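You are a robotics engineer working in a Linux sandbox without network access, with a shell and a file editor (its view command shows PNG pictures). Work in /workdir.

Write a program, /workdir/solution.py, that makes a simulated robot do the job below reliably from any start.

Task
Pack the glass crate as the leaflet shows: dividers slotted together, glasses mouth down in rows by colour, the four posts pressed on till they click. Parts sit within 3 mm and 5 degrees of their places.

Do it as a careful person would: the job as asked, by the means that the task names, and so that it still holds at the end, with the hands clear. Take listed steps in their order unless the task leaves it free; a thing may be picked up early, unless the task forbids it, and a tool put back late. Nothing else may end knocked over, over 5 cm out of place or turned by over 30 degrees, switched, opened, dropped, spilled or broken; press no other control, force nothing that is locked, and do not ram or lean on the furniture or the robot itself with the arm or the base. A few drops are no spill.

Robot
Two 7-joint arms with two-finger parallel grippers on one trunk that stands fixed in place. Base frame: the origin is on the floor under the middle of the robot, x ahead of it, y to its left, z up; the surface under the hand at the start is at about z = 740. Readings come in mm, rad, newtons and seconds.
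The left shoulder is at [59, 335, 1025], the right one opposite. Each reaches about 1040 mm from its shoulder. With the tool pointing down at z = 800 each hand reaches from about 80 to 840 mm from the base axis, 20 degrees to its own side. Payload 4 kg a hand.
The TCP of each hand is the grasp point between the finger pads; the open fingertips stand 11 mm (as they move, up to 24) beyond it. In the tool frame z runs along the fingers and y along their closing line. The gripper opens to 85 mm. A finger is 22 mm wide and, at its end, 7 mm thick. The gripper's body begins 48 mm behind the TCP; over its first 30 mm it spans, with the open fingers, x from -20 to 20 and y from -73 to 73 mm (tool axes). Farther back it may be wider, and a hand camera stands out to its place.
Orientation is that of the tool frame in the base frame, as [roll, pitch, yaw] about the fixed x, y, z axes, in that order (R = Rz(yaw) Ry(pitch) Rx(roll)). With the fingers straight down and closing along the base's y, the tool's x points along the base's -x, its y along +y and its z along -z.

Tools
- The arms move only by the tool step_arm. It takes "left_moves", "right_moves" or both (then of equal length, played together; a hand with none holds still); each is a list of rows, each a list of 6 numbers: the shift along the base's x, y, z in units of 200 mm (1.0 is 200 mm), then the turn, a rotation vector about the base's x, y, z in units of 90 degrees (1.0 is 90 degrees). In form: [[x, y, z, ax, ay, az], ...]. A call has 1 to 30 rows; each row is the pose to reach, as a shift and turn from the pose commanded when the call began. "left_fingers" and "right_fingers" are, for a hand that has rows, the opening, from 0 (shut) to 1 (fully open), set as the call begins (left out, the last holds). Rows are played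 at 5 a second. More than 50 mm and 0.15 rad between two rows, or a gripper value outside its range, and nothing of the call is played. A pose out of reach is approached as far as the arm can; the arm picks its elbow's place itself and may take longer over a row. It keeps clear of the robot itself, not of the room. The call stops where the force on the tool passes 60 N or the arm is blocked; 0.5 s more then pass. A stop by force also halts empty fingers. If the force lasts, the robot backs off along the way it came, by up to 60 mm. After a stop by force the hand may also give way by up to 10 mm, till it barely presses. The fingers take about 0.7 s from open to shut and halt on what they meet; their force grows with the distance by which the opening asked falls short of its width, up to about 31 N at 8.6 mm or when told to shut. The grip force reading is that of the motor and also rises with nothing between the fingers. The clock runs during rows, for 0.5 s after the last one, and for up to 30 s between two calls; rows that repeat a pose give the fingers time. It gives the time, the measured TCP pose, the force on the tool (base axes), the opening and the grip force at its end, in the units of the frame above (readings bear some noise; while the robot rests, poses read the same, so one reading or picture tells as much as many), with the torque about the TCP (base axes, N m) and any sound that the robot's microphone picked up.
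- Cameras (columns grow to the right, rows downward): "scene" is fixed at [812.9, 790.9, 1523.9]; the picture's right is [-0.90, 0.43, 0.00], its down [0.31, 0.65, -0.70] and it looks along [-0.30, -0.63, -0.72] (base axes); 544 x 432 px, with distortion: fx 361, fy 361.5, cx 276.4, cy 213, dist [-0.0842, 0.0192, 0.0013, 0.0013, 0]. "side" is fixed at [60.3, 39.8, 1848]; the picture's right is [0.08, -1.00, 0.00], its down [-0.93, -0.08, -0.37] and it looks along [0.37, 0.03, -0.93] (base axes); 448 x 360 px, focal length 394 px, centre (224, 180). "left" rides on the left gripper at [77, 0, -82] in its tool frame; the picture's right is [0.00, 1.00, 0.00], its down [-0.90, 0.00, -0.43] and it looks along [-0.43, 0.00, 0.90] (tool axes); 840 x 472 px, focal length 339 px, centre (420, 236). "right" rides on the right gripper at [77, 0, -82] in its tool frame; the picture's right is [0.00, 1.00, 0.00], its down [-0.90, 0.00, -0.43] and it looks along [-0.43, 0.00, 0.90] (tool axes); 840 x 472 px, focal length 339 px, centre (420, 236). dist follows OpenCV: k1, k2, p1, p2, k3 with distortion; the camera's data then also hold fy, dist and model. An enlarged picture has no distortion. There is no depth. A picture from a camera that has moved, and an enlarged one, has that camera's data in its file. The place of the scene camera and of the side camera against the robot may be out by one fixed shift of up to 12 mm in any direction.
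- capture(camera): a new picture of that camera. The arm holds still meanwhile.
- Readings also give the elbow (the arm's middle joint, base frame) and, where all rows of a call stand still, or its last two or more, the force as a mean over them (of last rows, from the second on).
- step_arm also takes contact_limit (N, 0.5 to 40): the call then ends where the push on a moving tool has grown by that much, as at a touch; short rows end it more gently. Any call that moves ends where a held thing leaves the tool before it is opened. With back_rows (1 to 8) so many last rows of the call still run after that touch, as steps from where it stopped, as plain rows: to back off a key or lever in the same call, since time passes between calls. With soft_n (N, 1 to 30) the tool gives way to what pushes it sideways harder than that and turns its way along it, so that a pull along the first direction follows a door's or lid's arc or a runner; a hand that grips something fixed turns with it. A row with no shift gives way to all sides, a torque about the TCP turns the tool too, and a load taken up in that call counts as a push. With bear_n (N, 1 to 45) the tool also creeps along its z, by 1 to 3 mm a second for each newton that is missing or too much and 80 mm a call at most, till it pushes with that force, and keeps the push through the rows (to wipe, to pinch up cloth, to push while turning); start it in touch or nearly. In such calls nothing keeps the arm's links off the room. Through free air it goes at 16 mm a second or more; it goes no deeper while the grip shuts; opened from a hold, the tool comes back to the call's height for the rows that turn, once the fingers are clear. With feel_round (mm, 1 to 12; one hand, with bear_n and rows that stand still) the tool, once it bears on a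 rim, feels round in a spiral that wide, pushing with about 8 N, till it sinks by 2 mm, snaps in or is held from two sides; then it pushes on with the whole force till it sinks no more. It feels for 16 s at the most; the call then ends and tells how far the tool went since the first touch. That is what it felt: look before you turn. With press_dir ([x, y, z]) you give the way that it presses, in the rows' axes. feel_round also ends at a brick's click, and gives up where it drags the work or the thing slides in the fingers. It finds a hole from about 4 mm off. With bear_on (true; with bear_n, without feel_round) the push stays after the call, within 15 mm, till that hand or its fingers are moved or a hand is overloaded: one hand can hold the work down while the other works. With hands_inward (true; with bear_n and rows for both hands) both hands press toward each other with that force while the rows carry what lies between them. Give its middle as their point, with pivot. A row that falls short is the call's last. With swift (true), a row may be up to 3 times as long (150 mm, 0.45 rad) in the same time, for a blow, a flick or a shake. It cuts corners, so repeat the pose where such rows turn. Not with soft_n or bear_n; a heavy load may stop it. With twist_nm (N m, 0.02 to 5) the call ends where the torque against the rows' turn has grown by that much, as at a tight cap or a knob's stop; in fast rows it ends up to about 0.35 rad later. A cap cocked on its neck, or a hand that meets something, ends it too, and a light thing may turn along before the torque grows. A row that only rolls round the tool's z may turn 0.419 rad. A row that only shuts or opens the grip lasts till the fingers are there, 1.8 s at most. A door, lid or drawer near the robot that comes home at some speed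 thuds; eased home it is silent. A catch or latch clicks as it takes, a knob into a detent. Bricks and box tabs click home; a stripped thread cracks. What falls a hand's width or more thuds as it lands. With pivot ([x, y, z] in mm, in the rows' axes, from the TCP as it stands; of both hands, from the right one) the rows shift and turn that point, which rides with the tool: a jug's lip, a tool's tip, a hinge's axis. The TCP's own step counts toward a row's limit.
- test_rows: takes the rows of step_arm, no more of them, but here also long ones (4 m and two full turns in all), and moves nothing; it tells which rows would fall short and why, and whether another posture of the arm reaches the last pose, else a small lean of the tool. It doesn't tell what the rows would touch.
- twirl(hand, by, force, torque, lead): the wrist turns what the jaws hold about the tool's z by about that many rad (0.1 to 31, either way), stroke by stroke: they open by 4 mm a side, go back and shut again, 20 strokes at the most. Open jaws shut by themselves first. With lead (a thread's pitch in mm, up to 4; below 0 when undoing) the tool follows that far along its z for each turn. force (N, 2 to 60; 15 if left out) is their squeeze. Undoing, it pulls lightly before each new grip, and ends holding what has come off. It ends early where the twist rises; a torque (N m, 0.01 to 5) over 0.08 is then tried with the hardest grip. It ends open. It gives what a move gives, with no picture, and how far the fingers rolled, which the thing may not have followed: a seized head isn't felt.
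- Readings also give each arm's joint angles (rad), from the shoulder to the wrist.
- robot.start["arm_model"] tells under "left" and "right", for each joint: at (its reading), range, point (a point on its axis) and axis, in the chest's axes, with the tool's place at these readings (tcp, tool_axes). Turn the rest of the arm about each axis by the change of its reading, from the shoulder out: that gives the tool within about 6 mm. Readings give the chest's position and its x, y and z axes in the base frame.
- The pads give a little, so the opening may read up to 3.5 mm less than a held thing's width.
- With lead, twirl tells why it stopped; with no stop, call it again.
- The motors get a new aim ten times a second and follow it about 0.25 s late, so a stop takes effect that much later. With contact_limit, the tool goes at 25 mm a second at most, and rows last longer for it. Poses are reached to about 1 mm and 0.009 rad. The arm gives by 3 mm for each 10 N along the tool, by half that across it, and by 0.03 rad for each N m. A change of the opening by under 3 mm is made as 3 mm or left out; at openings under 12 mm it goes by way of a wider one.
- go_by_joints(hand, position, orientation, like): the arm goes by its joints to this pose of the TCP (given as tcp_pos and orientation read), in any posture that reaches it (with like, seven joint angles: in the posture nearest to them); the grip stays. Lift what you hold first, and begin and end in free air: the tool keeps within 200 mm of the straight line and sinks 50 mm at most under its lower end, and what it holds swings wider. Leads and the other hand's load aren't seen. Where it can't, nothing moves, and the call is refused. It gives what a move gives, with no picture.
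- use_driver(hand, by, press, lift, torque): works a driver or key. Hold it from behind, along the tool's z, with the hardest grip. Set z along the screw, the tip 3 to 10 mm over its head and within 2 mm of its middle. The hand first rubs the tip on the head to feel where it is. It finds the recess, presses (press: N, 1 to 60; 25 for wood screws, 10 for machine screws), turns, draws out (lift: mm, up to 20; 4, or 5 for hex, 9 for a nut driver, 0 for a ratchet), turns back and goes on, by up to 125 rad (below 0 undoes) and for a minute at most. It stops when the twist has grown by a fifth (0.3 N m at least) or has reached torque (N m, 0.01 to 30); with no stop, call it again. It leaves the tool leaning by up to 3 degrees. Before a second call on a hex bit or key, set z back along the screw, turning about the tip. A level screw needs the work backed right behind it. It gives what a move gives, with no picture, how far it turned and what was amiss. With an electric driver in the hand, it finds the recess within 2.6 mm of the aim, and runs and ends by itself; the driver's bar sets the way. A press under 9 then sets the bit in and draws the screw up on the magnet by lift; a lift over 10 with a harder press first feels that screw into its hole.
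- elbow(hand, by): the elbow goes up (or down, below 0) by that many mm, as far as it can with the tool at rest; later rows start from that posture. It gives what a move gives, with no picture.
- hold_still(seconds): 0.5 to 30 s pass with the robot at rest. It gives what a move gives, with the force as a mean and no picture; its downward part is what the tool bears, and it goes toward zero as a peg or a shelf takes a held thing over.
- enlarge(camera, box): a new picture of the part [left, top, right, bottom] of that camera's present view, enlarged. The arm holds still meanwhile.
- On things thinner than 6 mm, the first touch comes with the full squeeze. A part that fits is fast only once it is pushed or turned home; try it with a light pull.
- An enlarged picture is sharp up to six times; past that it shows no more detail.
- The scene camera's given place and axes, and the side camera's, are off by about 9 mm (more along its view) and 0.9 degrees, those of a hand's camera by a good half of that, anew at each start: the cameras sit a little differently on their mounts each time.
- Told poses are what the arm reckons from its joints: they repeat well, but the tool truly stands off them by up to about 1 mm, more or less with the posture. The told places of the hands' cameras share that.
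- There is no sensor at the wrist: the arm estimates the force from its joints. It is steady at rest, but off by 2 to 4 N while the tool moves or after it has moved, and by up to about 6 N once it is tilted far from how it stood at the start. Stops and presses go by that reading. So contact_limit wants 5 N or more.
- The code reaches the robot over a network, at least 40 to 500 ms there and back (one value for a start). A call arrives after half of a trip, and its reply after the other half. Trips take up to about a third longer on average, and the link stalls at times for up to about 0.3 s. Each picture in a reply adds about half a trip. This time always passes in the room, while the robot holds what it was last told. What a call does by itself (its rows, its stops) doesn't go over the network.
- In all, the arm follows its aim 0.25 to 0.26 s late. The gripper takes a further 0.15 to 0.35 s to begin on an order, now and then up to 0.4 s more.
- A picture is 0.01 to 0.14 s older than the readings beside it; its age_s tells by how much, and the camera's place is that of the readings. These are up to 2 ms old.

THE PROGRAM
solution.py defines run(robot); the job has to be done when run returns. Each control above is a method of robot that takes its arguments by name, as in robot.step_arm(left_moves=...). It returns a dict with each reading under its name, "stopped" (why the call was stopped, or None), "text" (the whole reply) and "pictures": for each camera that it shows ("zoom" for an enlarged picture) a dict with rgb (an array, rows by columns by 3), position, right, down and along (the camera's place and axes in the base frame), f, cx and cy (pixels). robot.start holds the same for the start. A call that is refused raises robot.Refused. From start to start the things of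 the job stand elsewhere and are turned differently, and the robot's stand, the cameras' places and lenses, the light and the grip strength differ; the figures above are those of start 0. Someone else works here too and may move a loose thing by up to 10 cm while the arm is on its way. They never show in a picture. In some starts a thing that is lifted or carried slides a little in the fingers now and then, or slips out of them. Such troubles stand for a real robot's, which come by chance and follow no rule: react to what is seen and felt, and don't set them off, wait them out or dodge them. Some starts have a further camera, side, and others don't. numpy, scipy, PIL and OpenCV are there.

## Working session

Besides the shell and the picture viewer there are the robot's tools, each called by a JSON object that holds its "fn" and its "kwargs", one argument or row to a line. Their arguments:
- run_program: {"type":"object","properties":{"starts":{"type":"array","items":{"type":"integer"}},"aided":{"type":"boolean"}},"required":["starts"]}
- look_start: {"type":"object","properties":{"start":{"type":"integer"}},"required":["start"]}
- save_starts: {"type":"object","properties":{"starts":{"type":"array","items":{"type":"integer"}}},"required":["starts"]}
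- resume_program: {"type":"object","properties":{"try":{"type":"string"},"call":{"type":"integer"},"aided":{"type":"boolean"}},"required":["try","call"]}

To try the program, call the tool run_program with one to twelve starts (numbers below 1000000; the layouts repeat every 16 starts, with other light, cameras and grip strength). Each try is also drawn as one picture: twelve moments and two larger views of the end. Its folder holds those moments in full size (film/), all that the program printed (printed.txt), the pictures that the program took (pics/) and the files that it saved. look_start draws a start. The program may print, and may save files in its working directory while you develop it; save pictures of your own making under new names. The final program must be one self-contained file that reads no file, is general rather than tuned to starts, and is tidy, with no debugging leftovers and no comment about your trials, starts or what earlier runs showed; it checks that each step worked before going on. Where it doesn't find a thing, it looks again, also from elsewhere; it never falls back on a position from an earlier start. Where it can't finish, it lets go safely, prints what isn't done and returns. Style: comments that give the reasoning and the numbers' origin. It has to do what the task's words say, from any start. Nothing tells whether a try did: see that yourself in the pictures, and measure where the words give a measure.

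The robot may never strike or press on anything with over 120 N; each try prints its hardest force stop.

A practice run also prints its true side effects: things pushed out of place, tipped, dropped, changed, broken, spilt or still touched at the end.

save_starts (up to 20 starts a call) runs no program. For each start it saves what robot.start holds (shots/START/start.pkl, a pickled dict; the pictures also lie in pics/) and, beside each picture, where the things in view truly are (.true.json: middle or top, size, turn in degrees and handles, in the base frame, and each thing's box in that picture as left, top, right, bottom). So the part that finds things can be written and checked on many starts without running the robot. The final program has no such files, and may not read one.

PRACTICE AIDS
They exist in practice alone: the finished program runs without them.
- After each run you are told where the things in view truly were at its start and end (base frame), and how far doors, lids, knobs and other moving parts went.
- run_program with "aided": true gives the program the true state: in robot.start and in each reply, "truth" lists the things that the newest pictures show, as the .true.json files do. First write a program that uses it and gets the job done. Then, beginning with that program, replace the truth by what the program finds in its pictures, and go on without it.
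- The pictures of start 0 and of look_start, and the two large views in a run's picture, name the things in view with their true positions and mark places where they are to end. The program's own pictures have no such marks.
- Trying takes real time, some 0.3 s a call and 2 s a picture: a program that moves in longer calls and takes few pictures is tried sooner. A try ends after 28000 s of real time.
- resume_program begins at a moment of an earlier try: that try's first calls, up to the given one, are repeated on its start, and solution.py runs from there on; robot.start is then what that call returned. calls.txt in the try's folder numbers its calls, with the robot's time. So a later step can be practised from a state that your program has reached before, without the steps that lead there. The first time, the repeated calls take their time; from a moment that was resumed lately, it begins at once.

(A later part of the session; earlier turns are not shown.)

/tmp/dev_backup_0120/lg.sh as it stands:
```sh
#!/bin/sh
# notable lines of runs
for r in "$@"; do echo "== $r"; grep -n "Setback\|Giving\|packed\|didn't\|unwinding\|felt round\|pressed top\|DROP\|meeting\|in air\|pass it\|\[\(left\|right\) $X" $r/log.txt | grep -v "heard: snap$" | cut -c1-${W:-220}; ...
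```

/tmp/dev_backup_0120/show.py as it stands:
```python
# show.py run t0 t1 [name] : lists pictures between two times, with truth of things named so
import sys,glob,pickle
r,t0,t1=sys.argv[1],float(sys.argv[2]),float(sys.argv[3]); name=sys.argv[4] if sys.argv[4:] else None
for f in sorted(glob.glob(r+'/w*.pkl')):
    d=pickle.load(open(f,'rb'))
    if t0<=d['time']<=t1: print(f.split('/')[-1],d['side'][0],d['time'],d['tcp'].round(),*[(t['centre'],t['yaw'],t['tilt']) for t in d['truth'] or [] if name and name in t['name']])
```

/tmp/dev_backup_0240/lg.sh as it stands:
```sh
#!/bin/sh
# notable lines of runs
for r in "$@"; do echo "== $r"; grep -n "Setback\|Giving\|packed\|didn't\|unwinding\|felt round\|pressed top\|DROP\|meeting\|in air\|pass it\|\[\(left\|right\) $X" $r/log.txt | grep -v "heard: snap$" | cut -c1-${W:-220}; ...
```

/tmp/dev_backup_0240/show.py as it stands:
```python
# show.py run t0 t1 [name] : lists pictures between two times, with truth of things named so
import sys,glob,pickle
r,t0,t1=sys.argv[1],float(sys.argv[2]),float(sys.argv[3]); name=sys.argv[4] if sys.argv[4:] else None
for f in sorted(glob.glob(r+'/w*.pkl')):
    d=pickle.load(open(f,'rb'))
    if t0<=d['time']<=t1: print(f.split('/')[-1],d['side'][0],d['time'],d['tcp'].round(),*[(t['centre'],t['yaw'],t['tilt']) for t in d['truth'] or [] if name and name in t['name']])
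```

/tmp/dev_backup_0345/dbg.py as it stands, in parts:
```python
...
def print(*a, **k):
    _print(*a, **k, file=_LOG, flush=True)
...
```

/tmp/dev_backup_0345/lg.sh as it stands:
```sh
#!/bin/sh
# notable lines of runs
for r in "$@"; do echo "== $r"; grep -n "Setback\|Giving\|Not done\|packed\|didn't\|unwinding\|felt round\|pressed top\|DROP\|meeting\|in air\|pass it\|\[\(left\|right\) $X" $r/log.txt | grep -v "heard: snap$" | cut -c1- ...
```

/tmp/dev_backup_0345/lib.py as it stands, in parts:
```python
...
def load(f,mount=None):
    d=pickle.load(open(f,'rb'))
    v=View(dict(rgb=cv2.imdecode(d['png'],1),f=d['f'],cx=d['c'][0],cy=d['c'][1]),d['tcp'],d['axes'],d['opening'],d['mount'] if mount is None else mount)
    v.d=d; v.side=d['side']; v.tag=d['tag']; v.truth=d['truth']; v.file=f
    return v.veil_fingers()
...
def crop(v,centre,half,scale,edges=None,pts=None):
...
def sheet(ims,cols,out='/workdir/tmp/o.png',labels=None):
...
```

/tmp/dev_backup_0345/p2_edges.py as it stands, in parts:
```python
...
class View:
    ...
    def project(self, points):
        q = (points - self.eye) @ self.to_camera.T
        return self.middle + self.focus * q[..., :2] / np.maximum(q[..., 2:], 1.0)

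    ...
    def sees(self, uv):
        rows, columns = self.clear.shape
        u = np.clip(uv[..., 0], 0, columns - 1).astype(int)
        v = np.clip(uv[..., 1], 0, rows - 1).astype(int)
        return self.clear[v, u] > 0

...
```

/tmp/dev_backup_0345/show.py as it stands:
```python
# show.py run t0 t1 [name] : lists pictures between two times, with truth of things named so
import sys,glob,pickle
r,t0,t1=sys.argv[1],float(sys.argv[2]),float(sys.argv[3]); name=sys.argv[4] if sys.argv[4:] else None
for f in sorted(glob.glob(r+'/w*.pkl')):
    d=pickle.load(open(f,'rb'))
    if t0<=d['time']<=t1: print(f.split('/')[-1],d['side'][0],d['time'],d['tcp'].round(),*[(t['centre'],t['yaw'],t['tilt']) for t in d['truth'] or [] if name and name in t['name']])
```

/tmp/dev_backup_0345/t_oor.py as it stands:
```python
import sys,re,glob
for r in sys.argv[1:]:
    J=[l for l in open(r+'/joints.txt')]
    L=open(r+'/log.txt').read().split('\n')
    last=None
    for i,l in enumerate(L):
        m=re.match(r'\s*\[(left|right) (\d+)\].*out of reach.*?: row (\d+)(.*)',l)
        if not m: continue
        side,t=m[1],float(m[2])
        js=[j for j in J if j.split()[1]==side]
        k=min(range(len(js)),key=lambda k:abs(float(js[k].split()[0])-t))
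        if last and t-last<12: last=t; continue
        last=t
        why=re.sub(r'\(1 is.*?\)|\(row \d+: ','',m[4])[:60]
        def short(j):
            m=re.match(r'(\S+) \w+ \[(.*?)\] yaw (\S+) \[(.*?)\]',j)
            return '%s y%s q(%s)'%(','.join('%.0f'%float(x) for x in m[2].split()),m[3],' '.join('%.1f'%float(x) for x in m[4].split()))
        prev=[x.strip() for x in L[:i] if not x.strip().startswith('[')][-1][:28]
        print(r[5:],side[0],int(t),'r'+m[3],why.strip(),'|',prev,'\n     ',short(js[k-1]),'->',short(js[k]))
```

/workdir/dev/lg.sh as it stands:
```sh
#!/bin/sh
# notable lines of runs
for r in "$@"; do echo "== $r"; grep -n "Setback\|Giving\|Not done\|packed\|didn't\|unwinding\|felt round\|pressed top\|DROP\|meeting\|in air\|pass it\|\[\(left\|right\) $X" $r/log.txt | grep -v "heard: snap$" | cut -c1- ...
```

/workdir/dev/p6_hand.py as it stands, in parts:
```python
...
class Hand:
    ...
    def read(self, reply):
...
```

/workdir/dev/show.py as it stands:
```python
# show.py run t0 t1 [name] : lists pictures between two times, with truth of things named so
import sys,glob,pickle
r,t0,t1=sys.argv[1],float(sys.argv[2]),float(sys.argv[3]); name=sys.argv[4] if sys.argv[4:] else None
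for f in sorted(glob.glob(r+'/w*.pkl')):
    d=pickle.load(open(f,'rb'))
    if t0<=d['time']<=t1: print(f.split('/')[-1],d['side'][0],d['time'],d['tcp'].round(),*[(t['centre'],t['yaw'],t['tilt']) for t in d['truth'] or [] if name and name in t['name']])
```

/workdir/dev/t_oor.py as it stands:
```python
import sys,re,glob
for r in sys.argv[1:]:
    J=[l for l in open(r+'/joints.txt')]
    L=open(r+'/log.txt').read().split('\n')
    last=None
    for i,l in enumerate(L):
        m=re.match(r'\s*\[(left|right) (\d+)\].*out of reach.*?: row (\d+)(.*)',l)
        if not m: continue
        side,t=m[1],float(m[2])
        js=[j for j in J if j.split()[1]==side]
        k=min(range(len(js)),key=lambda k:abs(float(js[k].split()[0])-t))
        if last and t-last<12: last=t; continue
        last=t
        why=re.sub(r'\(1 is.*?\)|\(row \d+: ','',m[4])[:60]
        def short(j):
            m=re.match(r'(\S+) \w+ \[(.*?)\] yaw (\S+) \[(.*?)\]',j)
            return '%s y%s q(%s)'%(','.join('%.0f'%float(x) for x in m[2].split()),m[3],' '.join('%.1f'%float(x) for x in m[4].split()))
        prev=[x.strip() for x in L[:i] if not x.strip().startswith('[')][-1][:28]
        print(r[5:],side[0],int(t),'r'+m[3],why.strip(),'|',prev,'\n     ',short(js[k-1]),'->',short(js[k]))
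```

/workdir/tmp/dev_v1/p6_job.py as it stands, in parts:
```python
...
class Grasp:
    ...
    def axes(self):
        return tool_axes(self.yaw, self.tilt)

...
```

```bash
cd /workdir; X=zzz W=150 sh dev/lg.sh runs/023_* | grep -v "felt round\|in air\|meeting"; grep -c doubting runs/023_*/log.txt | tr '\n' ' '; python3 dev/t_oor.py runs/023_* | cut -c1-200 | head -30
```

```text
== runs/023_start110
74:Setback: the green glass isn't where it was.
242:The red post didn't go in.
243:unwinding left [0.0, 1.002, -0.826, 1.56, 0.302, 0.211, 0.644]
256:The red post didn't go in.
257:unwinding left [0.075, 0.941, -0.674, 1.56, -0.148, 0.229, 1.019]
270:The red post didn't go in.
271:Setback: the red post wouldn't go in.
290:The red post didn't go in.
306:   pressed top right 1.0 [-1.14  0.56 10.42] [-0.8 -1.8 32.4]
322:   pressed top right 1.0 [ -5.26  -1.54 -30.68] [-2.2 -1.3 15.6]
326:   pressed top right 1.0 [ -5.36  -2.44 -30.58] [ 0.3 -1.1 15.4]
327:Not done: red post not heard to click.
snaps 3
== runs/023_start70
228:The crate is packed.
snaps 4
== runs/023_start72
207:unwinding left [0.407, 0.463, -0.222, 2.217, 1.511, 0.766, 0.71]
249:The crate is packed.
snaps 4
== runs/023_start73
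64:Setback: the green glass isn't where it was.
209:unwinding left [0.511, 0.454, 0.094, 2.229, 1.639, 0.567, 0.674]
245:The crate is packed.
snaps 4
== runs/023_start74
250:The crate is packed.
snaps 4
== runs/023_start75
182:Setback: the red post isn't where it was.
249:The crate is packed.
snaps 4
== runs/023_start76
145:Setback: the right arm didn't get there (stopped in row 13 (right hand): the arm was blocked (upper arm on something outside); the commanded pose 
146:unwinding right [-1.089, 0.942, -1.716, 2.238, 0.724, 1.138, 0.867]
440:The crate is packed.
snaps 4
== runs/023_start77
20:The white divider didn't go in.
21:Setback: the white divider wouldn't go in.
253:The crate is packed.
snaps 4
== runs/023_start79
26:Setback: the white divider slipped out of the fingers.
35:Setback: the white divider slipped out of the fingers.
44:Setback: the white divider slipped out of the fingers.
281:The crate is packed.
snaps 4
== runs/023_start81
117:unwinding right [-1.665, 0.468, -1.227, 2.189, 0.377, 0.941, 2.042]
233:The crate is packed.
snaps 4
== runs/023_start84
50:The black divider didn't go in.
51:Setback: the black divider wouldn't go in.
88:Setback: the green glass isn't where it was.
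235:Setback: the red post slipped out of the fingers.
260:The crate is packed.
snaps 4
== runs/023_start92
67:Setback: the green glass slipped out of the fingers.
83:Setback: the green glass slipped out of the fingers.
105:chose green glass [ 379. -402.  774.] right pass it to the other hand yaw 139 lean 9 w 53+14 cost 3.47 [ 0.  0. 24.] t 463.1
109:Setback: the fingers didn't close on the green glass.
262:Setback: no red post was found that can be taken.
266:Setback: no red post was found that can be taken.
270:Setback: no red post was found that can be taken.
274:Setback: no red post was found that can be taken.
278:Setback: no red post was found that can be taken.
282:Setback: no red post was found that can be taken.
283:Giving up: a step failed 6 times over.
284:Not done: red post not packed.
snaps 3
runs/023_start110/log.txt:0 runs/023_start70/log.txt:0 runs/023_start72/log.txt:0 runs/023_start73/log.txt:0 runs/023_start74/log.txt:1 runs/023_start75/log.txt:0 runs/023_start76/log.txt:1 runs/023_start77/log.txt:1 runs/023_start79/log.txt:1 runs/023_start81/log.txt:0 runs/023_start84/log.txt:2 runs/023_start92/log.txt:4 023_start74 r 454 r1  | elbow [ 167. -440. 1417.] [  
      353,-296,900 y-60 q(-0.8 0.4 -0.9 2.1 0.2 0.8 1.9) -> 353,-296,900 y-60 q(-0.5 0.3 -0.6 2.1 -0.0 0.8 2.1)
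023_start75 r 307 r1  | elbow [ 211. -399. 1411.] [  
      473,-316,900 y-120 q(-0.4 0.4 -0.4 1.9 0.0 0.8 1.1) -> 473,-315,900 y-120 q(-0.3 0.4 -0.3 1.9 -0.0 0.8 1.1)
023_start92 r 844 r1  | elbow [ 127. -621. 1321.] [  
      275,-326,900 y-60 q(-1.3 0.8 -1.6 2.2 0.5 1.1 1.5) -> 275,-326,900 y-60 q(-0.8 0.3 -0.6 2.2 -0.1 0.9 2.4)
```

```bash
cd /workdir; sed -n 222,327p runs/023_start110/log.txt | cut -c1-210
```

```text
   pressed -0.694864922806687 [ 2.6  6.8 28.2]
   lowered [-0.05 -0.21 -0.69] [ 2.6  6.8 28.2]
chose red post [289. 128. 751.] left lay it elsewhere yaw -175 lean 20 w 22+10 cost 4.63 [ 2  0 24] t 871.9
   refind [ 0.22 -0.3  -0.23] 0.8
   gripped 21.6 [ 0.03  0.06 -0.06] [0.  1.7 2.8]
   laid [393.47 268.13 759.03] [0.01 0.01 0.08] [1.3 2.4 2.6]
   refind [ 1.53  2.06 -0.34] 0.98
   gripped 21.6 [-0.17  0.4   0.01] [-2.   3.2  1.3]
   place yaw 108 cost 1.37
   held [-0.02  0.04  0.34] tilt 0.7 0.74 w 21.6
   peg [ 0.14 -0.44  0.  ] 0.93
   aimed [ 0.48 -0.34 17.44]
   touched 17.543267400314335 [-1.   2.7  1.3]
      [left 957] the left tool went since the first touch: [0.1, -0.5, -0.3]
   felt round 17.143267400314244 [-4.5  5.3 10.4]
   pressed 16.743267400314267 [-4.2  2.5 23.8]
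      [left 977] the left tool went since the first touch: [2.5, -0.4, 0.0]
   felt round 16.743267400314267 [-2.8  1.3  8.9]
   pressed 16.143267400314244 [-3.5  3.7 26.7]
   lowered [ 2.28  0.16 16.14] [-3.5  3.7 26.7]
The red post didn't go in.
unwinding left [0.0, 1.002, -0.826, 1.56, 0.302, 0.211, 0.644]
   place yaw 108 cost 1.15
   held [ 0.68 -0.13  1.31] tilt 4.0 0.87 w 21.6
   peg [ 0.34 -0.51  0.  ] 0.93
   aimed [-0.32  0.13 16.14]
   touched 16.443035562530213 [-0.9  3.4  1.6]
      [left 1012] the left tool went since the first touch: [4.3, 7.4, -7.4] / stopped in row 2 (left hand): it sank and bears again, or is held from two sides; the commanded pose is now the measured one
   felt round 8.84303556253019 [-0.8  3.2  1.5]
   pressed 7.943035562530213 [-1.9  5.2 17.4]
      [left 1032] the left tool went since the first touch: [-0.2, -0.4, 0.1]
   felt round 8.043035562530122 [1.  2.1 5.9]
   pressed 7.443035562530213 [-1.6  5.3 25.6]
   lowered [3.78 8.53 7.44] [-1.6  5.3 25.6]
The red post didn't go in.
unwinding left [0.075, 0.941, -0.674, 1.56, -0.148, 0.229, 1.019]
   place yaw 108 cost 0.45
   held [ 0.52  0.12 -1.11] tilt 0.6 0.89 w 21.6
   peg [-0.07 -0.94  0.  ] 0.91
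   aimed [-0.4  -0.52 17.14]
   touched 17.04376381710358 [-1.8  2.3  1.7]
      [left 1077] the left tool went since the first touch: [-0.1, -0.7, -0.4]
   felt round 16.54376381710358 [-3.5  0.2  9.8]
   pressed 16.143763817103604 [-5.2  2.2 25. ]
      [left 1097] the left tool went since the first touch: [-1.4, -0.1, -0.1]
   felt round 15.943763817103672 [-0.9  0.9  8.1]
   pressed 15.543763817103581 [-3.4  1.8 29.1]
   lowered [-1.3   0.18 15.54] [-3.4  1.8 29.1]
The red post didn't go in.
Setback: the red post wouldn't go in.
   laid [512.77 281.08 764.5 ] [ 0.43 -0.66  5.17] [-0.4  2.1  3. ]
   found red post [513. 283. 764.] lean 0 z [-0. -0.  1.] 0.67
outlook post [450. 350.] 1 missing []
chose red post [513. 283. 764.] left pack it yaw -120 lean 15 w 22+10 cost 0.79 [ 0.  0. 14.] t 1151.7
   refind [-0.68 -1.55  0.17] 0.73
   gripped 22.0 [ 0.47 -0.15 -0.97] [-1.8  1.   0.8]
   place yaw 138 cost 0.01
   held [-0.44 -0.07  2.2 ] tilt -4.1 0.67 w 22.0
   peg [-0.17 -0.93  0.  ] 0.84
   aimed [-0.02  0.33 15.97]
   touched 8.47045437706447 [-0.7  1.2  2. ]
      [left 1198] the left tool went since the first touch: [0.4, 0.0, -0.1]
   felt round 8.370454377064448 [-0.2  4.7  8.4]
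   pressed 8.170454377064402 [-2.7  6.8 23.5]
      [left 1218] the left tool went since the first touch: [0.7, 0.2, -0.2]
   felt round 7.870454377064448 [-3.2  2.9  8.8]
   pressed 7.270454377064425 [-3.6  3.2 24.2]
   lowered [0.88 0.23 7.27] [-3.6  3.2 24.2]
The red post didn't go in.
   place yaw 138 cost 0.01
   held [-2.64 -0.04  6.47] tilt -0.2 0.69 w 22.0
   peg [ 0.03 -1.31  0.  ] 0.95
   aimed [ 0.3  -0.29 16.22]
   touched 0.5185277543291704 [-1.6  0.9  1.7]
   pressed 0.11852775432907947 [-2.5  2.9 15.6]
   pressed -0.2814722456708978 [-3.7  4.3 30.4]
   lowered [-0.1   0.91 -0.28] [-3.7  4.3 30.4]
   touched 10.417054312979758 [-0.5  1.3  1.3]
      [right 1278] the right tool went since the first touch: [-1.1, -1.3, 0.3]
   felt round 10.817054312979735 [2.3 2.5 7.2]
   pressed 10.61705431297969 [ 0.2  2.  28.7]
      [right 1298] the right tool went since the first touch: [-0.6, 2.3, 0.3]
   felt round 10.717054312979712 [1.8 0.4 6.9]
   pressed 10.417054312979758 [-0.8 -1.8 32.4]
   pressed top right 1.0 [-1.14  0.56 10.42] [-0.8 -1.8 32.4]
   check [-1.3   4.5   0.03] 0.2 deg 0.62
   crate [0.19 0.05 0.02 0.33] 0.73
   crate [ 0.16 -0.54  0.03  0.16] 0.86
inspect green glass [ 0.2  -0.47  0.46] [([-0.6, -0.6], np.float64(0.69)), ([-0.3, 0.1], np.float64(0.72))]
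inspect green glass [ 0.51 -0.03  0.56] [([-0.3, -1.2], np.float64(0.76)), ([0.3, 0.3], np.float64(0.71))]
inspect green glass [-0.09  0.44  0.11] [([-0.3, -0.2], np.float64(0.88)), ([1.5, 0.5], np.float64(0.75))]
inspect orange glass [ 0.23 -0.45  0.27] [([0.1, -0.7], np.float64(0.73)), ([-0.9, 0.2], np.float64(0.78))]
inspect orange glass [-0.41  0.33  0.57] [([0.2, -0.1], np.float64(0.77)), ([0.4, 1.1], np.float64(0.72))]
inspect orange glass [-0.64 -0.3   0.64] [([-0.5, 0.6], np.float64(0.76)), ([-0.1, 0.6], np.float64(0.71))]
inspect blue glass [ 1.38 -0.12  0.35] [([-0.5, -1.9], np.float64(0.78)), ([0.4, -0.8], np.float64(0.78))]
inspect blue glass [-0.26 -0.25  0.48] [([0.1, -0.3], np.float64(0.71)), ([-0.6, 0.7], np.float64(0.75))]
inspect blue glass [1.12 0.07 0.01] [([-0.0, -0.6], np.float64(0.7)), ([0.3, -1.6], np.float64(0.74))]
   touched -8.582945687020242 [-0.8  0.   0.2]
   pressed -22.582945687020242 [-1.  -1.  -0.8]
   pressed -30.682945687020265 [-2.2 -1.3 15.6]
   pressed top right 1.0 [ -5.26  -1.54 -30.68] [-2.2 -1.3 15.6]
   touched -7.682945687020265 [-0.8  0.3 -1.3]
   pressed -21.982945687020333 [ 0.3 -0.7  0.6]
   pressed -30.582945687020242 [ 0.3 -1.1 15.4]
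   pressed top right 1.0 [ -5.36  -2.44 -30.58] [ 0.3 -1.1 15.4]
Not done: red post not heard to click.
```

```bash
cd /workdir; sed -n 195,284p runs/023_start92/log.txt | cut -c1-160 | grep -v "aimed\|refind\|lowered\|held \|gripped"
```

```text
   place yaw 138 cost 2.29
   crate [0.12 0.4  0.01 1.65] 0.77
   crate [-0.06  0.24  0.    1.78] 0.75
   check [ 0.82 -0.13  0.49] 0.6 deg 0.84
   crate [0.36 0.06 0.03 1.19] 0.82
   crate [-0.52  0.6  -0.02  0.46] 0.82
inspect green glass [ 0.75 -1.41  0.55] [([-1.4, -1.2], np.float64(0.61)), ([-1.3, -0.5], np.float64(0.73))]
inspect green glass [ 0.28 -1.74  0.63] [([-2.3, -1.0], np.float64(0.86)), ([-0.9, 0.5], np.float64(0.71))]
inspect green glass [-1.04 -0.35  0.37] [([-1.5, 0.4], np.float64(0.74)), ([0.8, 1.8], np.float64(0.69))]
inspect orange glass [ 1.5  -0.81  0.39] [([-1.3, -1.3], np.float64(0.69)), ([-0.3, -1.7], np.float64(0.85))]
inspect orange glass [-0.18 -0.33  0.48] [([-0.4, -0.3], np.float64(0.82)), ([-0.2, 0.9], np.float64(0.66))]
inspect orange glass [-0.61 -0.6   0.76] [([-0.5, 0.5], np.float64(0.66)), ([-0.7, 0.7], np.float64(0.6))]
inspect blue glass [ 0.15 -0.5   0.5 ] [([-0.5, -0.2], np.float64(0.67)), ([-0.5, -0.2], np.float64(0.81))]
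inspect blue glass [-0.46 -0.28  0.43] [([-0.4, -0.1], np.float64(0.69)), ([-0.2, 0.9], np.float64(0.74))]
inspect blue glass [-0.45 -0.2   0.3 ] [([-0.6, 0.8], np.float64(0.69)), ([0.2, 0.1], np.float64(0.67))]
   found red post [267. 271. 760.] lean 90 z [-0.22  0.98  0.  ] 0.98
   found red post [297. 204. 759.] lean 90 z [0.95 0.32 0.  ] 0.97
   found red post [290. 331. 765.] lean 0 z [ 0. -0.  1.] 0.96
outlook post [450. 350.] 3 missing ['red']
outlook post [390.  -5.] 1 missing ['red']
outlook post [ 570. -230.] 0 missing ['red']
chose red post [297. 204. 759.] left pack it yaw -161 lean 35 w 22+10 cost 2.34 [ 1  0 20] t 928.9
   laid [ 364.99 -226.4   764.34] [-0.71  0.19  0.23] [-0.9  2.4  8. ]
   place yaw 78 cost 0.21
   peg [-3.52 -0.97  0.  ] 0.88
   touched 6.53654303845417 [0.5 0.2 3. ]
   felt round -0.7634569615457849 [1.1 1.9 2.4]
chose red post [290. 331. 765.] left pack it yaw -60 lean 15 w 22+10 cost 4.03 [ 0.  0. 14.] t 1020.5
   place yaw 108 cost 0.24
   peg [-2.62 -0.28  0.  ] 0.86
   touched 6.967197061848083 [0.1 1.7 1.8]
   felt round -0.4328029381518945 [-0.2  1.2  3. ]
chose red post [267. 271. 760.] left lay it elsewhere yaw -167 lean 20 w 41+10 cost 4.38 [ 4. -6. 20.] t 1069.1
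   laid [337.1  297.45 759.02] [0.14 0.49 0.42] [ 0.5 -0.4  7.5]
   place yaw 48 cost 0.65
   peg [-1.93 -1.53  0.  ] 0.95
   touched 1.858251767410593 [-0.7  1.3  4.1]
      [left 1145] heard: snap
   pressed 0.858251767410593 [-0.4  1.8  3.9]
outlook post [450. 350.] 0 missing ['red']
outlook post [390.  -5.] 0 missing ['red']
outlook post [ 570. -230.] 0 missing ['red']
Setback: no red post was found that can be taken.
outlook post [450. 350.] 0 missing ['red']
outlook post [390.  -5.] 0 missing ['red']
outlook post [ 570. -230.] 0 missing ['red']
Setback: no red post was found that can be taken.
outlook post [450. 350.] 0 missing ['red']
outlook post [390.  -5.] 0 missing ['red']
outlook post [ 570. -230.] 0 missing ['red']
Setback: no red post was found that can be taken.
outlook post [450. 350.] 0 missing ['red']
outlook post [390.  -5.] 0 missing ['red']
outlook post [ 570. -230.] 0 missing ['red']
Setback: no red post was found that can be taken.
outlook post [450. 350.] 0 missing ['red']
outlook post [390.  -5.] 0 missing ['red']
outlook post [ 570. -230.] 0 missing ['red']
Setback: no red post was found that can be taken.
outlook post [450. 350.] 0 missing ['red']
outlook post [390.  -5.] 0 missing ['red']
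outlook post [ 570. -230.] 0 missing ['red']
Setback: no red post was found that can be taken.
Giving up: a step failed 6 times over.
Not done: red post not packed.
```

```bash
cd /workdir; sed -n 185,222p runs/023_start110/log.txt | cut -c1-160 | grep -v "aimed\|refind\|gripped"; awk '$1>925 && $1<1000' runs/023_start110/joints.txt | cut -c1-170; python3 dev/show.py runs/023_start110 925 1360 post | cut -c1-250
```

```text
   place yaw 138 cost 0.01
   held [-0.34 -0.02  0.41] tilt 0.1 0.8 w 21.6
   peg [-0.9   0.07  0.  ] 0.92
   touched 6.783827869886068 [0.1 0.9 1.8]
      [left 706] the left tool went since the first touch: [-0.5, 0.1, -7.3] / heard: snap / stopped in row 2 (left hand): it sank and bears again, or is held f
   felt round -0.6161721301140233 [-1.2  0.7  1.4]
   lowered [-0.26  0.6  -0.62] [-1.2  0.7  1.4]
chose red post [319. 374. 759.] left lay it elsewhere yaw 137 lean 20 w 22+10 cost 3.83 [2 0 8] t 708.6
   laid [393.47 268.13 759.05] [ 0.82 -0.53 -0.49] [0.  2.  4.3]
   place yaw 93 cost 0.46
   held [ 0.08  0.   -0.59] tilt -0.3 0.78 w 21.6
   peg [-0.49 -0.11  0.  ] 0.91
   touched 1.1635080517936558 [-0.7  2.3  3.2]
      [left 778] heard: snap
   pressed -0.3364919482063442 [-1.   1.8  2. ]
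   lowered [ 0.28  0.15 -0.34] [-1.   1.8  2. ]
chose red post [276. 172. 751.] left lay it elsewhere yaw 98 lean 20 w 22+10 cost 4.98 [2 0 8] t 780.5
   laid [393.47 268.13 759.01] [ 0.28 -0.09 -0.19] [-0.9  2.6  6.7]
   place yaw 48 cost 0.44
   held [ 0.15  0.06 -0.13] tilt -0.2 0.83 w 21.6
   peg [-0.63 -0.5   0.  ] 0.88
   touched 6.6051350771932675 [1.7 3.2 0.9]
      [left 865] the left tool went since the first touch: [0.1, -0.5, 0.1]
   felt round 0.5051350771933585 [0.7 5.6 9.4]
      [left 869] heard: snap
   pressed -0.694864922806687 [ 2.6  6.8 28.2]
926.1 left [384.2 253.2 899.9] yaw 60 [ 0.66  0.5  -0.29  2.17  0.95  1.13  0.45] [ 221.   213.1 1396.1] [-1.1  2.7  0.6] 21.6
930.3 left [ 603.7 -131.5  900.4] yaw 109 [ 0.04  0.96 -0.83  1.48  0.26  0.28  0.63] [ 403.2  322.1 1268.9] [-0.7  3.1  1.9] 21.6
932.0 left [ 602.8 -133.2  854.5] yaw 109 [ 0.06  1.04 -0.79  1.51  0.28  0.18  0.65] [ 419.9  315.9 1242.9] [-0.5  3.2  1.5] 21.6
933.9 left [ 596.4 -111.5  854.9] yaw 108 [ 0.02  1.02 -0.81  1.56  0.29  0.19  0.66] [ 415.   331.9 1250.1] [0.7 2.1 0.4] 21.6
935.4 left [ 596.4 -111.9  840.7] yaw 108 [ 0.02  1.04 -0.8   1.56  0.3   0.16  0.67] [ 420.9  330.  1241. ] [-2.2  2.6  3.7] 21.6
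936.8 left [ 596.8 -112.1  840.5] yaw 109 [ 0.02  1.04 -0.8   1.57  0.29  0.15  0.67] [ 422.1  330.9 1239.9] [-0.7  2.1  4.1] 21.6
937.9 left [ 596.8 -112.1  840.6] yaw 108 [ 0.02  1.04 -0.8   1.57  0.3   0.15  0.67] [ 422.  332. 1240.] [0.3 1.8 6.2] 21.6
939.6 left [ 595.9 -111.4  840.7] yaw 108 [ 0.02  1.04 -0.8   1.56  0.3   0.16  0.67] [ 420.9  329.9 1241.1] [-1.   2.7  1.3] 21.6
956.7 left [ 596.1 -112.   840.3] yaw 107 [ 0.01  1.06 -0.82  1.55  0.31  0.18  0.68] [ 424.1  334.  1235.9] [-4.5  5.3 10.4] 21.6
960.1 left [ 596.4 -111.7  839.9] yaw 108 [ 0.01  1.05 -0.81  1.57  0.31  0.14  0.67] [ 424.   334.9 1235.9] [-4.2  2.5 23.8] 21.6
976.8 left [ 598.6 -112.2  839.9] yaw 108 [ 0.01  1.05 -0.81  1.55  0.32  0.18  0.67] [ 424.1  331.8 1237. ] [-2.8  1.3  8.9] 21.6
980.6 left [ 598.6 -111.6  839.3] yaw 108 [ 0.    1.06 -0.82  1.57  0.33  0.13  0.67] [ 425.   336.9 1234. ] [-3.5  3.7 26.7] 21.6
982.5 left [ 595.1 -107.9  864.2] yaw 108 [ 0.    1.   -0.83  1.56  0.3   0.21  0.64] [ 412.1  336.8 1255. ] [-1.   2.8  0.3] 21.6
985.1 left [ 595.1 -108.1 1090.7] yaw 108 [-0.03  0.72 -0.97  1.26  0.18  0.72  0.57] [ 333.1  346.  1345.1] [0.1 1.  0.1] 21.6
988.5 left [ 460.2  419.7 1090. ] yaw 180 [-0.24  0.24 -0.02  1.45  0.    1.46  0.22] [ 154.   358.  1433.9] [1.1 0.8 1.1] 21.6
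993.7 left [ 600.3 -123.8  901.8] yaw 110 [ 0.13  0.88 -0.64  1.5  -0.26  0.29  1.03] [ 378.9  295.9 1297. ] [-1.   1.1  0.7] 21.6
994.5 left [ 603.3 -132.3  901.4] yaw 108 [ 0.13  0.9  -0.65  1.48 -0.25  0.29  1.04] [ 384.2  293.9 1290.7] [-1.2  3.  -0.4] 21.6
996.2 left [ 603.3 -132.1  854.5] yaw 108 [ 0.13  0.98 -0.66  1.5  -0.22  0.2   1.08] [ 406.2  293.2 1262. ] [0.4 2.1 2. ] 21.6
998.0 left [ 596.7 -112.3  857.2] yaw 109 [ 0.15  0.92 -0.58  1.51 -0.22  0.28  1.03] [ 389.8  284.9 1282.8] [-1.   2.3 -0.5] 21.6
999.2 left [ 596.7 -112.3  857. ] yaw 109 [ 0.15  0.92 -0.58  1.51 -0.22  0.28  1.03] [ 390.1  284.9 1282. ] [-1.3  2.1 -0.6] 21.6
w080_look_in_hand.pkl l 932.0 [ 603. -133.  854.]
w081_look_in_hand.pkl l 996.2 [ 603. -132.  854.]
w082_look_in_hand.pkl l 1050.9 [ 603. -133.  857.]
w083_views_round.pkl l 1129.8 [546. 278. 928.]
w084_views_round.pkl l 1133.3 [521. 249. 930.]
w085_views_round.pkl l 1139.2 [528. 311. 929.]
w086_survey.pkl l 1144.8 [477. 196. 993.]
w087_survey.pkl l 1148.2 [ 495.  340. 1005.]
w088_survey.pkl l 1151.7 [476. 494. 993.]
w089_take.pkl l 1156.8 [510. 277. 834.]
w090_look_in_hand.pkl l 1172.2 [ 585. -114.  854.]
w091_look_in_hand.pkl l 1227.4 [ 585. -113.  856.]
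w092_check.pkl r 1305.4 [ 593. -126.  900.]
w093_inspect.pkl r 1308.4 [484. -24. 909.]
w094_inspect.pkl r 1313.7 [490. -35. 908.]
```

```bash
cd /workdir; python3 dev/show.py runs/023_start110 860 935; cat > tmp/b.py <<'E'
exec(open('/workdir/dev/lib.py').read())
r='/workdir/runs/023_start110/'
ims=[];L=[]
for n,c in ((78,(289,128,751)),(79,(393,268,759)),(80,None),(83,(513,283,764)),(89,(513,283,764)),(90,None),(91,None),(92,(600,-127,810))):
    v=load(glob.glob(r+'w%03d*'%n)[0])
    c=c or v.tcp+15*v.axes[:,2]
    ims.append(crop(v,c,70,2)); L.append(n)
sheet(ims,4,labels=L)
E
python3 tmp/b.py
```

```text
w078_take.pkl l 880.1 [290. 128. 822.]
w079_take.pkl l 916.2 [383. 251. 826.]
w080_look_in_hand.pkl l 932.0 [ 603. -133.  854.]
```

View /workdir/tmp/o.png

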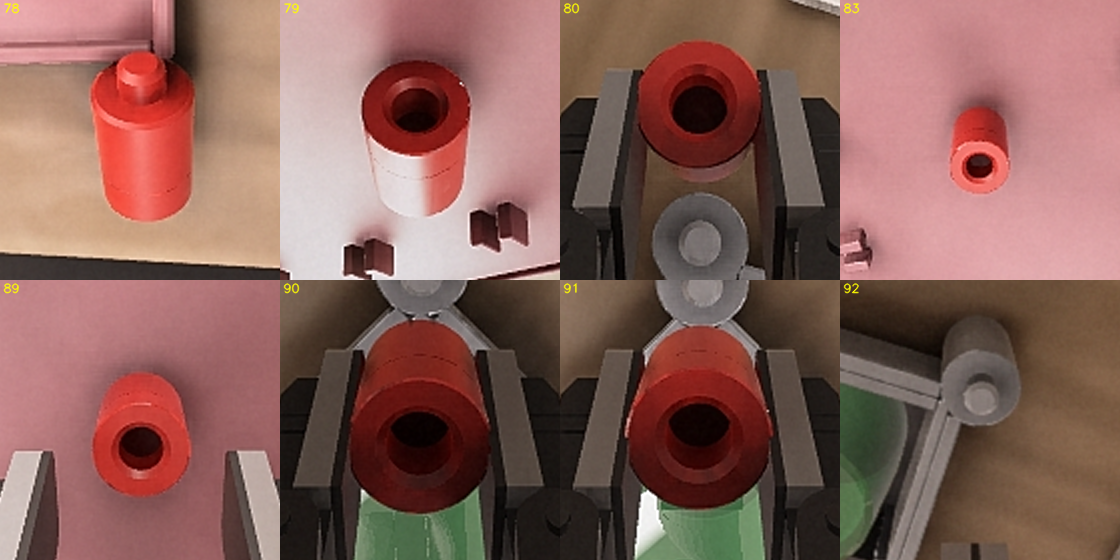

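```bash
cd /workdir; python3 dev/show.py runs/023_start92 1140 1175; cat > tmp/b.py <<'E'
exec(open('/workdir/dev/lib.py').read())
r='/workdir/runs/023_start92/'
F=[f for f in sorted(glob.glob(r+'w*survey*')) if 1140<pickle.load(open(f,'rb'))['time']<1175][:3]
V=[load(f) for f in F]
ims=[]
for v in V:
    im=v.rgb.copy(); u=v.project(np.array([223,368,751.])); print(u, v.sees(u[None]))
    cv2.circle(im,tuple(int(x) for x in u),30,(0,255,255),1)
    ims.append(cv2.resize(im,None,fx=0.7,fy=0.7,interpolation=cv2.INTER_AREA))
sheet(ims,2)
E
python3 tmp/b.py; grep -n "outlook post\|found red\|doubting" runs/023_start76/log.txt runs/021_start60/log.txt | cut -c1-140; sed -n 145,152p runs/023_start76/log.txt | cut -c1-200
```

```text
w113_survey.pkl l 1152.5 [476. 195. 993.]
w114_survey.pkl l 1156.4 [ 496.  340. 1006.]
w115_survey.pkl l 1160.3 [476. 494. 993.]
w116_views_round.pkl l 1166.1 [422. -15. 928.]
w117_views_round.pkl l 1170.1 [391. -37. 929.]
[565.43 386.37] [False]
[399.07 338.34] [ True]
[254.67 353.01] [False]
runs/023_start76/log.txt:61:   doubting green glass [ 264. -234.  781.] lean 0 0.52
runs/023_start76/log.txt:246:   found red post [268. 270. 760.] lean 90 z [-0.24  0.97  0.  ] 0.92
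runs/023_start76/log.txt:247:   found red post [299. 203. 760.] lean 90 z [0.94 0.34 0.  ] 0.86
runs/023_start76/log.txt:248:   found red post [291. 329. 765.] lean 0 z [0. 0. 1.] 0.82
runs/023_start76/log.txt:249:outlook post [450. 350.] 3 missing ['red']
runs/023_start76/log.txt:250:   found red post [220. 362. 751.] lean 90 z [0.25 0.97 0.  ] 0.92
runs/021_start60/log.txt:182:   found red post [221. 365. 751.] lean 90 z [0.26 0.96 0.  ] 0.99
runs/021_start60/log.txt:183:   found red post [292. 331. 765.] lean 0 z [0. 0. 1.] 0.98
runs/021_start60/log.txt:184:   found red post [299. 205. 759.] lean 90 z [0.95 0.32 0.  ] 0.95
runs/021_start60/log.txt:185:   found red post [268. 272. 759.] lean 90 z [-0.24  0.97  0.  ] 0.91
runs/021_start60/log.txt:186:outlook post [450. 350.] 4 missing []
Setback: the right arm didn't get there (stopped in row 13 (right hand): the arm was blocked (upper arm on something outside); the commanded pose is now the measured one).
unwinding right [-1.089, 0.942, -1.716, 2.238, 0.724, 1.138, 0.867]
      [right 590] hardest press of base, trunk or arm so far: 42 N / stops so far: 1
      [right 596] hardest press of base, trunk or arm so far: 42 N / stops so far: 1
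      [right 599] hardest press of base, trunk or arm so far: 42 N / stops so far: 1
      [right 603] hardest press of base, trunk or arm so far: 42 N / stops so far: 1
      [right 607] hardest press of base, trunk or arm so far: 42 N / stops so far: 1
      [right 609] hardest press of base, trunk or arm so far: 42 N / stops so far: 1
```

View /workdir/tmp/o.png

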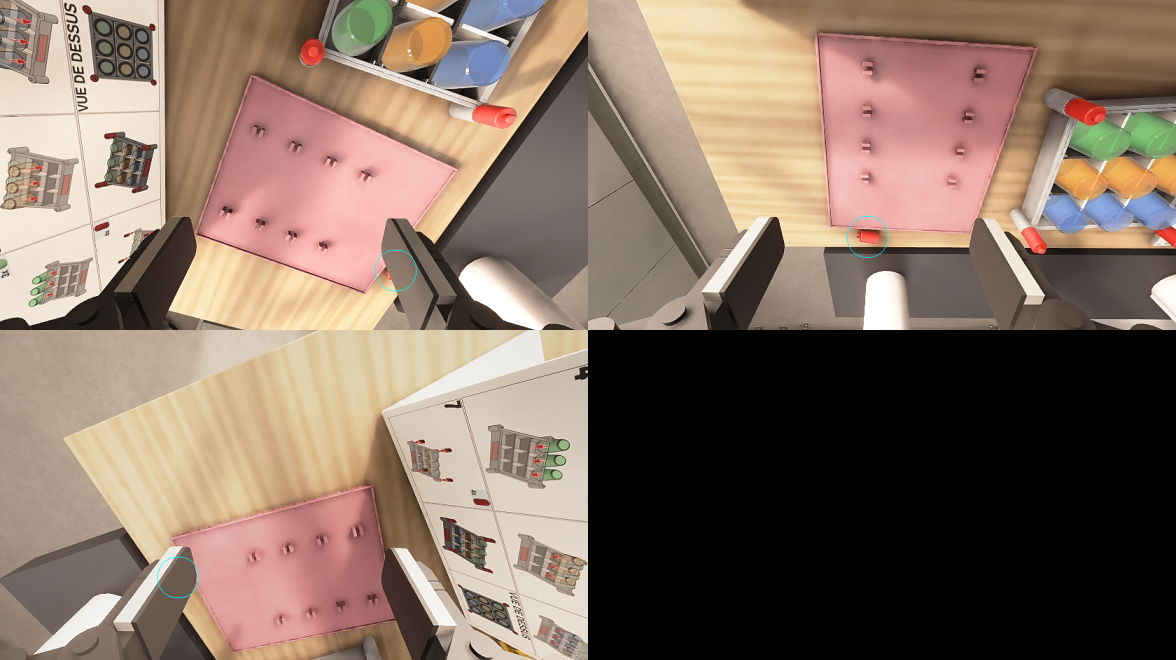

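```bash
cd /workdir; sed -n 128,146p runs/023_start76/log.txt | cut -c1-200; awk '$1>560 && $1<600' runs/023_start76/joints.txt | cut -c1-170; grep -l "arm was blocked" runs/0[12]*/log.txt; cat dev/p2_edges.py | sed -n 1,125p
```

```text
   crate [0.27 0.71 0.   0.48] 0.79
   aimed [ 0.11  0.16 44.8 ]
   lowered [ 0.11 -0.64  1.  ] [ 1.2 -0.5  1.4]
   crate [0.   0.23 0.03 1.17] 0.85
   check [0.35 0.14 0.58] 0.3 deg 0.8
chose blue glass [ 371. -314.  781.] right pack it yaw 45 lean 0 w 46+18 cost 0.79 [ 0.  0. 42.] t 542.0
   refind [-0.29  0.12 -0.02] 0.84
   gripped 46.4 [-0.21 -0.34 -0.23] [-0.9 -2.6  1.9]
   place yaw 213 cost 0.26
   held [ 0.29 -0.28 -0.53] tilt -0.4 0.7 w 46.4
   crate [-0.21 -0.56  0.01  0.86] 0.88
   aimed [ 0.33  0.06 45.09]
   lowered [0.23 0.26 1.19] [0.3 0.2 0.1]
   crate [ 0.2   0.42 -0.01  1.05] 0.87
   check [-0.02 -0.22  0.37] 0.7 deg 0.75
chose blue glass [ 271. -322.  781.] right pack it yaw -60 lean 20 w 46+18 cost 6.11 [ 0.  0. 42.] t 583.2
      [right 588] the right upper arm leant on something, up to 42 N / hardest press of base, trunk or arm so far: 42 N / stops so far: 1 / stopped in row 13 (right hand): the arm was blocked (upper a
Setback: the right arm didn't get there (stopped in row 13 (right hand): the arm was blocked (upper arm on something outside); the commanded pose is now the measured one).
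unwinding right [-1.089, 0.942, -1.716, 2.238, 0.724, 1.138, 0.867]
561.5 right [ 371.2 -314.1  900.4] yaw 45 [-0.13  0.23 -0.2   2.14  0.06  0.78 -2.47] [ 153.8 -347.9 1434.1] [-0.1 -0.8 -1.9] 46.4
565.4 right [ 340.5 -112.3  898.8] yaw 156 [ 0.1   0.41 -0.73  2.01  0.35  0.85 -1.45] [ 222.  -321.  1413.1] [-0.5 -1.8 -0.3] 46.4
567.8 right [326.7  -7.6 900.8] yaw -147 [ 0.27  0.61 -0.93  1.8   0.57  1.02 -0.84] [ 291.8 -274.9 1372.1] [ 0.5 -3.   0.3] 46.4
569.2 right [325.3  -7.6 881.4] yaw -147 [ 0.29  0.64 -0.9   1.83  0.6   0.97 -0.87] [ 299.  -267.9 1366. ] [-0.4  0.   0.6] 46.4
571.0 right [325.6  -8.8 881. ] yaw -147 [ 0.28  0.64 -0.92  1.84  0.61  0.97 -0.88] [ 301.  -270.  1363.8] [ 0.1 -0.2 -0.9] 46.4
572.9 right [325.5  -8.7 853.8] yaw -147 [ 0.31  0.68 -0.87  1.88  0.66  0.9  -0.92] [ 309.9 -257.9 1356. ] [-0.9 -0.9  0. ] 46.4
574.3 right [325.7  -8.6 854.1] yaw -147 [ 0.31  0.68 -0.87  1.88  0.66  0.9  -0.92] [ 309.9 -257.9 1356. ] [-0.9 -0.9  0. ] 46.4
579.2 right [325.6  -8.4 810.2] yaw -147 [ 0.36  0.75 -0.79  1.92  0.75  0.79 -0.99] [ 327.1 -236.9 1337. ] [0.3 0.2 0.1] 46.4
580.5 right [325.6  -8.4 810.2] yaw -147 [ 0.36  0.75 -0.79  1.92  0.75  0.79 -0.99] [ 327.1 -236.9 1337. ] [ 0.6  0.5 -0.5] 53.7
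582.1 right [325.1  -8.9 855.3] yaw -147 [ 0.31  0.67 -0.86  1.87  0.65  0.89 -0.91] [ 307.1 -258.  1357.9] [ 0.4 -2.6 -2.6] 53.7
583.2 right [325.4  -8.4 900.9] yaw -147 [ 0.26  0.61 -0.93  1.81  0.58  1.01 -0.85] [ 289.9 -277.  1372.8] [ 0.3 -1.1 -1. ] 53.7
587.6 right [ 293.9 -282.6  900.1] yaw -72 [-1.09  0.94 -1.72  2.24  0.72  1.14  0.87] [ 204.6 -633.9 1277.1] [ 1.1  0.5 -1.4] 64.8
589.6 right [ 294.1 -282.6 1089.9] yaw -72 [-1.22  0.76 -2.08  1.81  0.39  1.61  0.97] [ 144.9 -604.  1333. ] [-0.1 -1.6  0.7] 64.8
596.1 right [ 480.2 -350.5 1090.1] yaw 180 [ 0.03  0.26  0.11  1.41 -0.03  1.47  0.08] [ 168.1 -332.  1431. ] [-0.4 -2.3 -2.3] 64.8
598.8 right [ 304.  -319.7  929.1] yaw -177 [ 0.07  0.02  0.04  2.27 -0.    0.85  0.03] [  66.9 -334.9 1446.1] [ 2.  -1.6  0.9] 85.3
runs/015_start10/log.txt
runs/015_start11/log.txt
runs/015_start4/log.txt
runs/023_start76/log.txt
# ---------------------------------------------------------------------------
# Pictures, and fitting the edges of a known shape to them
#
# A shape's edges are an array of N x 3 x 3: for each sample its place, its
# direction (zero if it is hidden), and the way to its brighter side (zero if
# either may be brighter).
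# ---------------------------------------------------------------------------
def line(start, end, count, brighter=(0.0, 0.0, 0.0)):
    start, end = np.array(start, float), np.array(end, float)
    edges = np.empty((count, 3, 3))
    edges[:, 0] = np.linspace(start, end, count)
    edges[:, 1] = unit(end - start)
    edges[:, 2] = brighter
    return edges


def arc(centre, radius, angles, inside=0.0):
    """Samples of a level circle; `inside` is 1 where the inside is the brighter side."""
    a = np.radians(angles)
    out = np.stack([np.cos(a), np.sin(a), 0 * a], axis=1)
    along = np.stack([-np.sin(a), np.cos(a), 0 * a], axis=1)
    return np.stack([np.asarray(centre, float) + radius * out, along, -inside * out], axis=1)


def placed(edges, axes, origin):
    edges = edges @ axes.T
    edges[:, 0] += origin
    return edges


def box_corners(xs, ys, zs):
    return np.array(list(itertools.product(xs, ys, zs)), float)


def pick(image, uv):
    """Values at picture places; a pixel's middle lies at its index plus a half."""
    uv = np.asarray(uv, np.float32).reshape(uv.shape[0], -1, 2) - np.float32(0.5)
    return cv2.remap(image, uv, None, cv2.INTER_LINEAR, borderMode=cv2.BORDER_REPLICATE)


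def edge_strength(step, signed):
    """The rise of the first channel where the brighter side is known, else any change."""
    return np.where(signed, np.maximum(step[..., 0], 0.0), np.linalg.norm(step, axis=-1))


class View:
    """A picture of a hand's camera, tied to the pose that the tool had."""

    def __init__(self, picture, tcp, axes, opening, mount):
        self.rgb = np.ascontiguousarray(picture["rgb"])
        self.focus = picture["f"]
        self.middle = np.array([picture["cx"], picture["cy"]], float)
        self.tcp, self.axes, self.opening = tcp, axes, opening
        self.channels = {}
        self.remount(mount)
        self.unveil()

    def remount(self, mount):
        """`mount` is the camera's shift (tool axes) and turn (its own axes) from nominal."""
        self.eye = self.tcp + self.axes @ (CAMERA_PLACE + mount[:3])
        self.to_camera = turned_by(mount[3:6]) @ CAMERA_AXES @ self.axes.T

    def project(self, points):
        q = (points - self.eye) @ self.to_camera.T
        return self.middle + self.focus * q[..., :2] / np.maximum(q[..., 2:], 1.0)

    def from_tool(self, points):
        return points @ self.axes.T + self.tcp

    def unveil(self):
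        """Counts the whole picture as seen, but for its border."""
        self.clear = np.zeros(self.rgb.shape[:2], np.uint8)
        self.clear[4:-4, 4:-4] = 1

    def veil(self, points, margin=3):
        """Counts what lies behind the hull of these points as unseen."""
        hull = cv2.convexHull(np.clip(self.project(points), -3000, 3000).astype(np.int32))
        cv2.fillConvexPoly(self.clear, hull, 0)
        cv2.polylines(self.clear, [hull], True, 0, 2 * margin)

    def veil_fingers(self):
        """Each finger as four boxes: pad, its back, the knuckle and the links to the palm."""
        self.unveil()
        half, tip = self.opening / 2, fingertip(self.opening)
        for side in (-1, 1):
            for x, y, z in (((-11, 11), (0, 8), (-38, 0)), ((-9, 9), (7, 14), (-45, -4)),
                            ((-16, 16), (0, 22), (-60, -34)), ((-20, 20), (12, 48), (-75, -42))):
                corners = box_corners(x, side * (half + np.array(y)), tip + np.array(z))
                self.veil(self.from_tool(corners))
        self.veil(self.from_tool(box_corners((-20, 20), (-60, 60), (-62, -48))))
        return self

    def sees(self, uv):
        rows, columns = self.clear.shape
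        u = np.clip(uv[..., 0], 0, columns - 1).astype(int)
        v = np.clip(uv[..., 1], 0, rows - 1).astype(int)
        return self.clear[v, u] > 0

    def channel(self, name):
        """The picture as CIE Lab ("lab"), or as the logarithms of red over green and of green
        over blue ("hue"), which shade doesn't change; 50 of those make a factor of e."""
        if name not in self.channels:
            rgb = cv2.GaussianBlur(self.rgb.astype(np.float32), (0, 0), 0.7)
            if name == "lab":
                image = cv2.cvtColor(rgb / 255, cv2.COLOR_RGB2Lab) * np.float32([1, 1.5, 1.5])
            else:
                image = np.ascontiguousarray(-50 * np.diff(np.log(rgb + 8), axis=-1))
            self.channels[name] = image
        return self.channels[name]

    def normals(self, edges):
        """The samples' picture places, their normals toward the brighter side, and whether
        that side is known."""
        uv = self.project(edges[:, 0])
        along = unit(self.project(edges[:, 0] + 0.2 * edges[:, 1]) - uv)
        normal = along[:, ::-1] * [1.0, -1.0]
        toward = self.project(edges[:, 0] + 0.2 * edges[:, 2]) - uv
        normal[(normal * toward).sum(axis=1) < 0] *= -1
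        return uv, normal, edges[:, 2].any(axis=1)

    def find_edges(self, edges, channel, reach):
        """For each sample the best edge within `reach` px across it, nearer ones preferred."""
        uv, normal, signed = self.normals(edges)
        offsets = np.arange(-reach - 1, reach + 1.01, 0.5)
        across = uv[:, None] + normal[:, None] * offsets[:, None]
```

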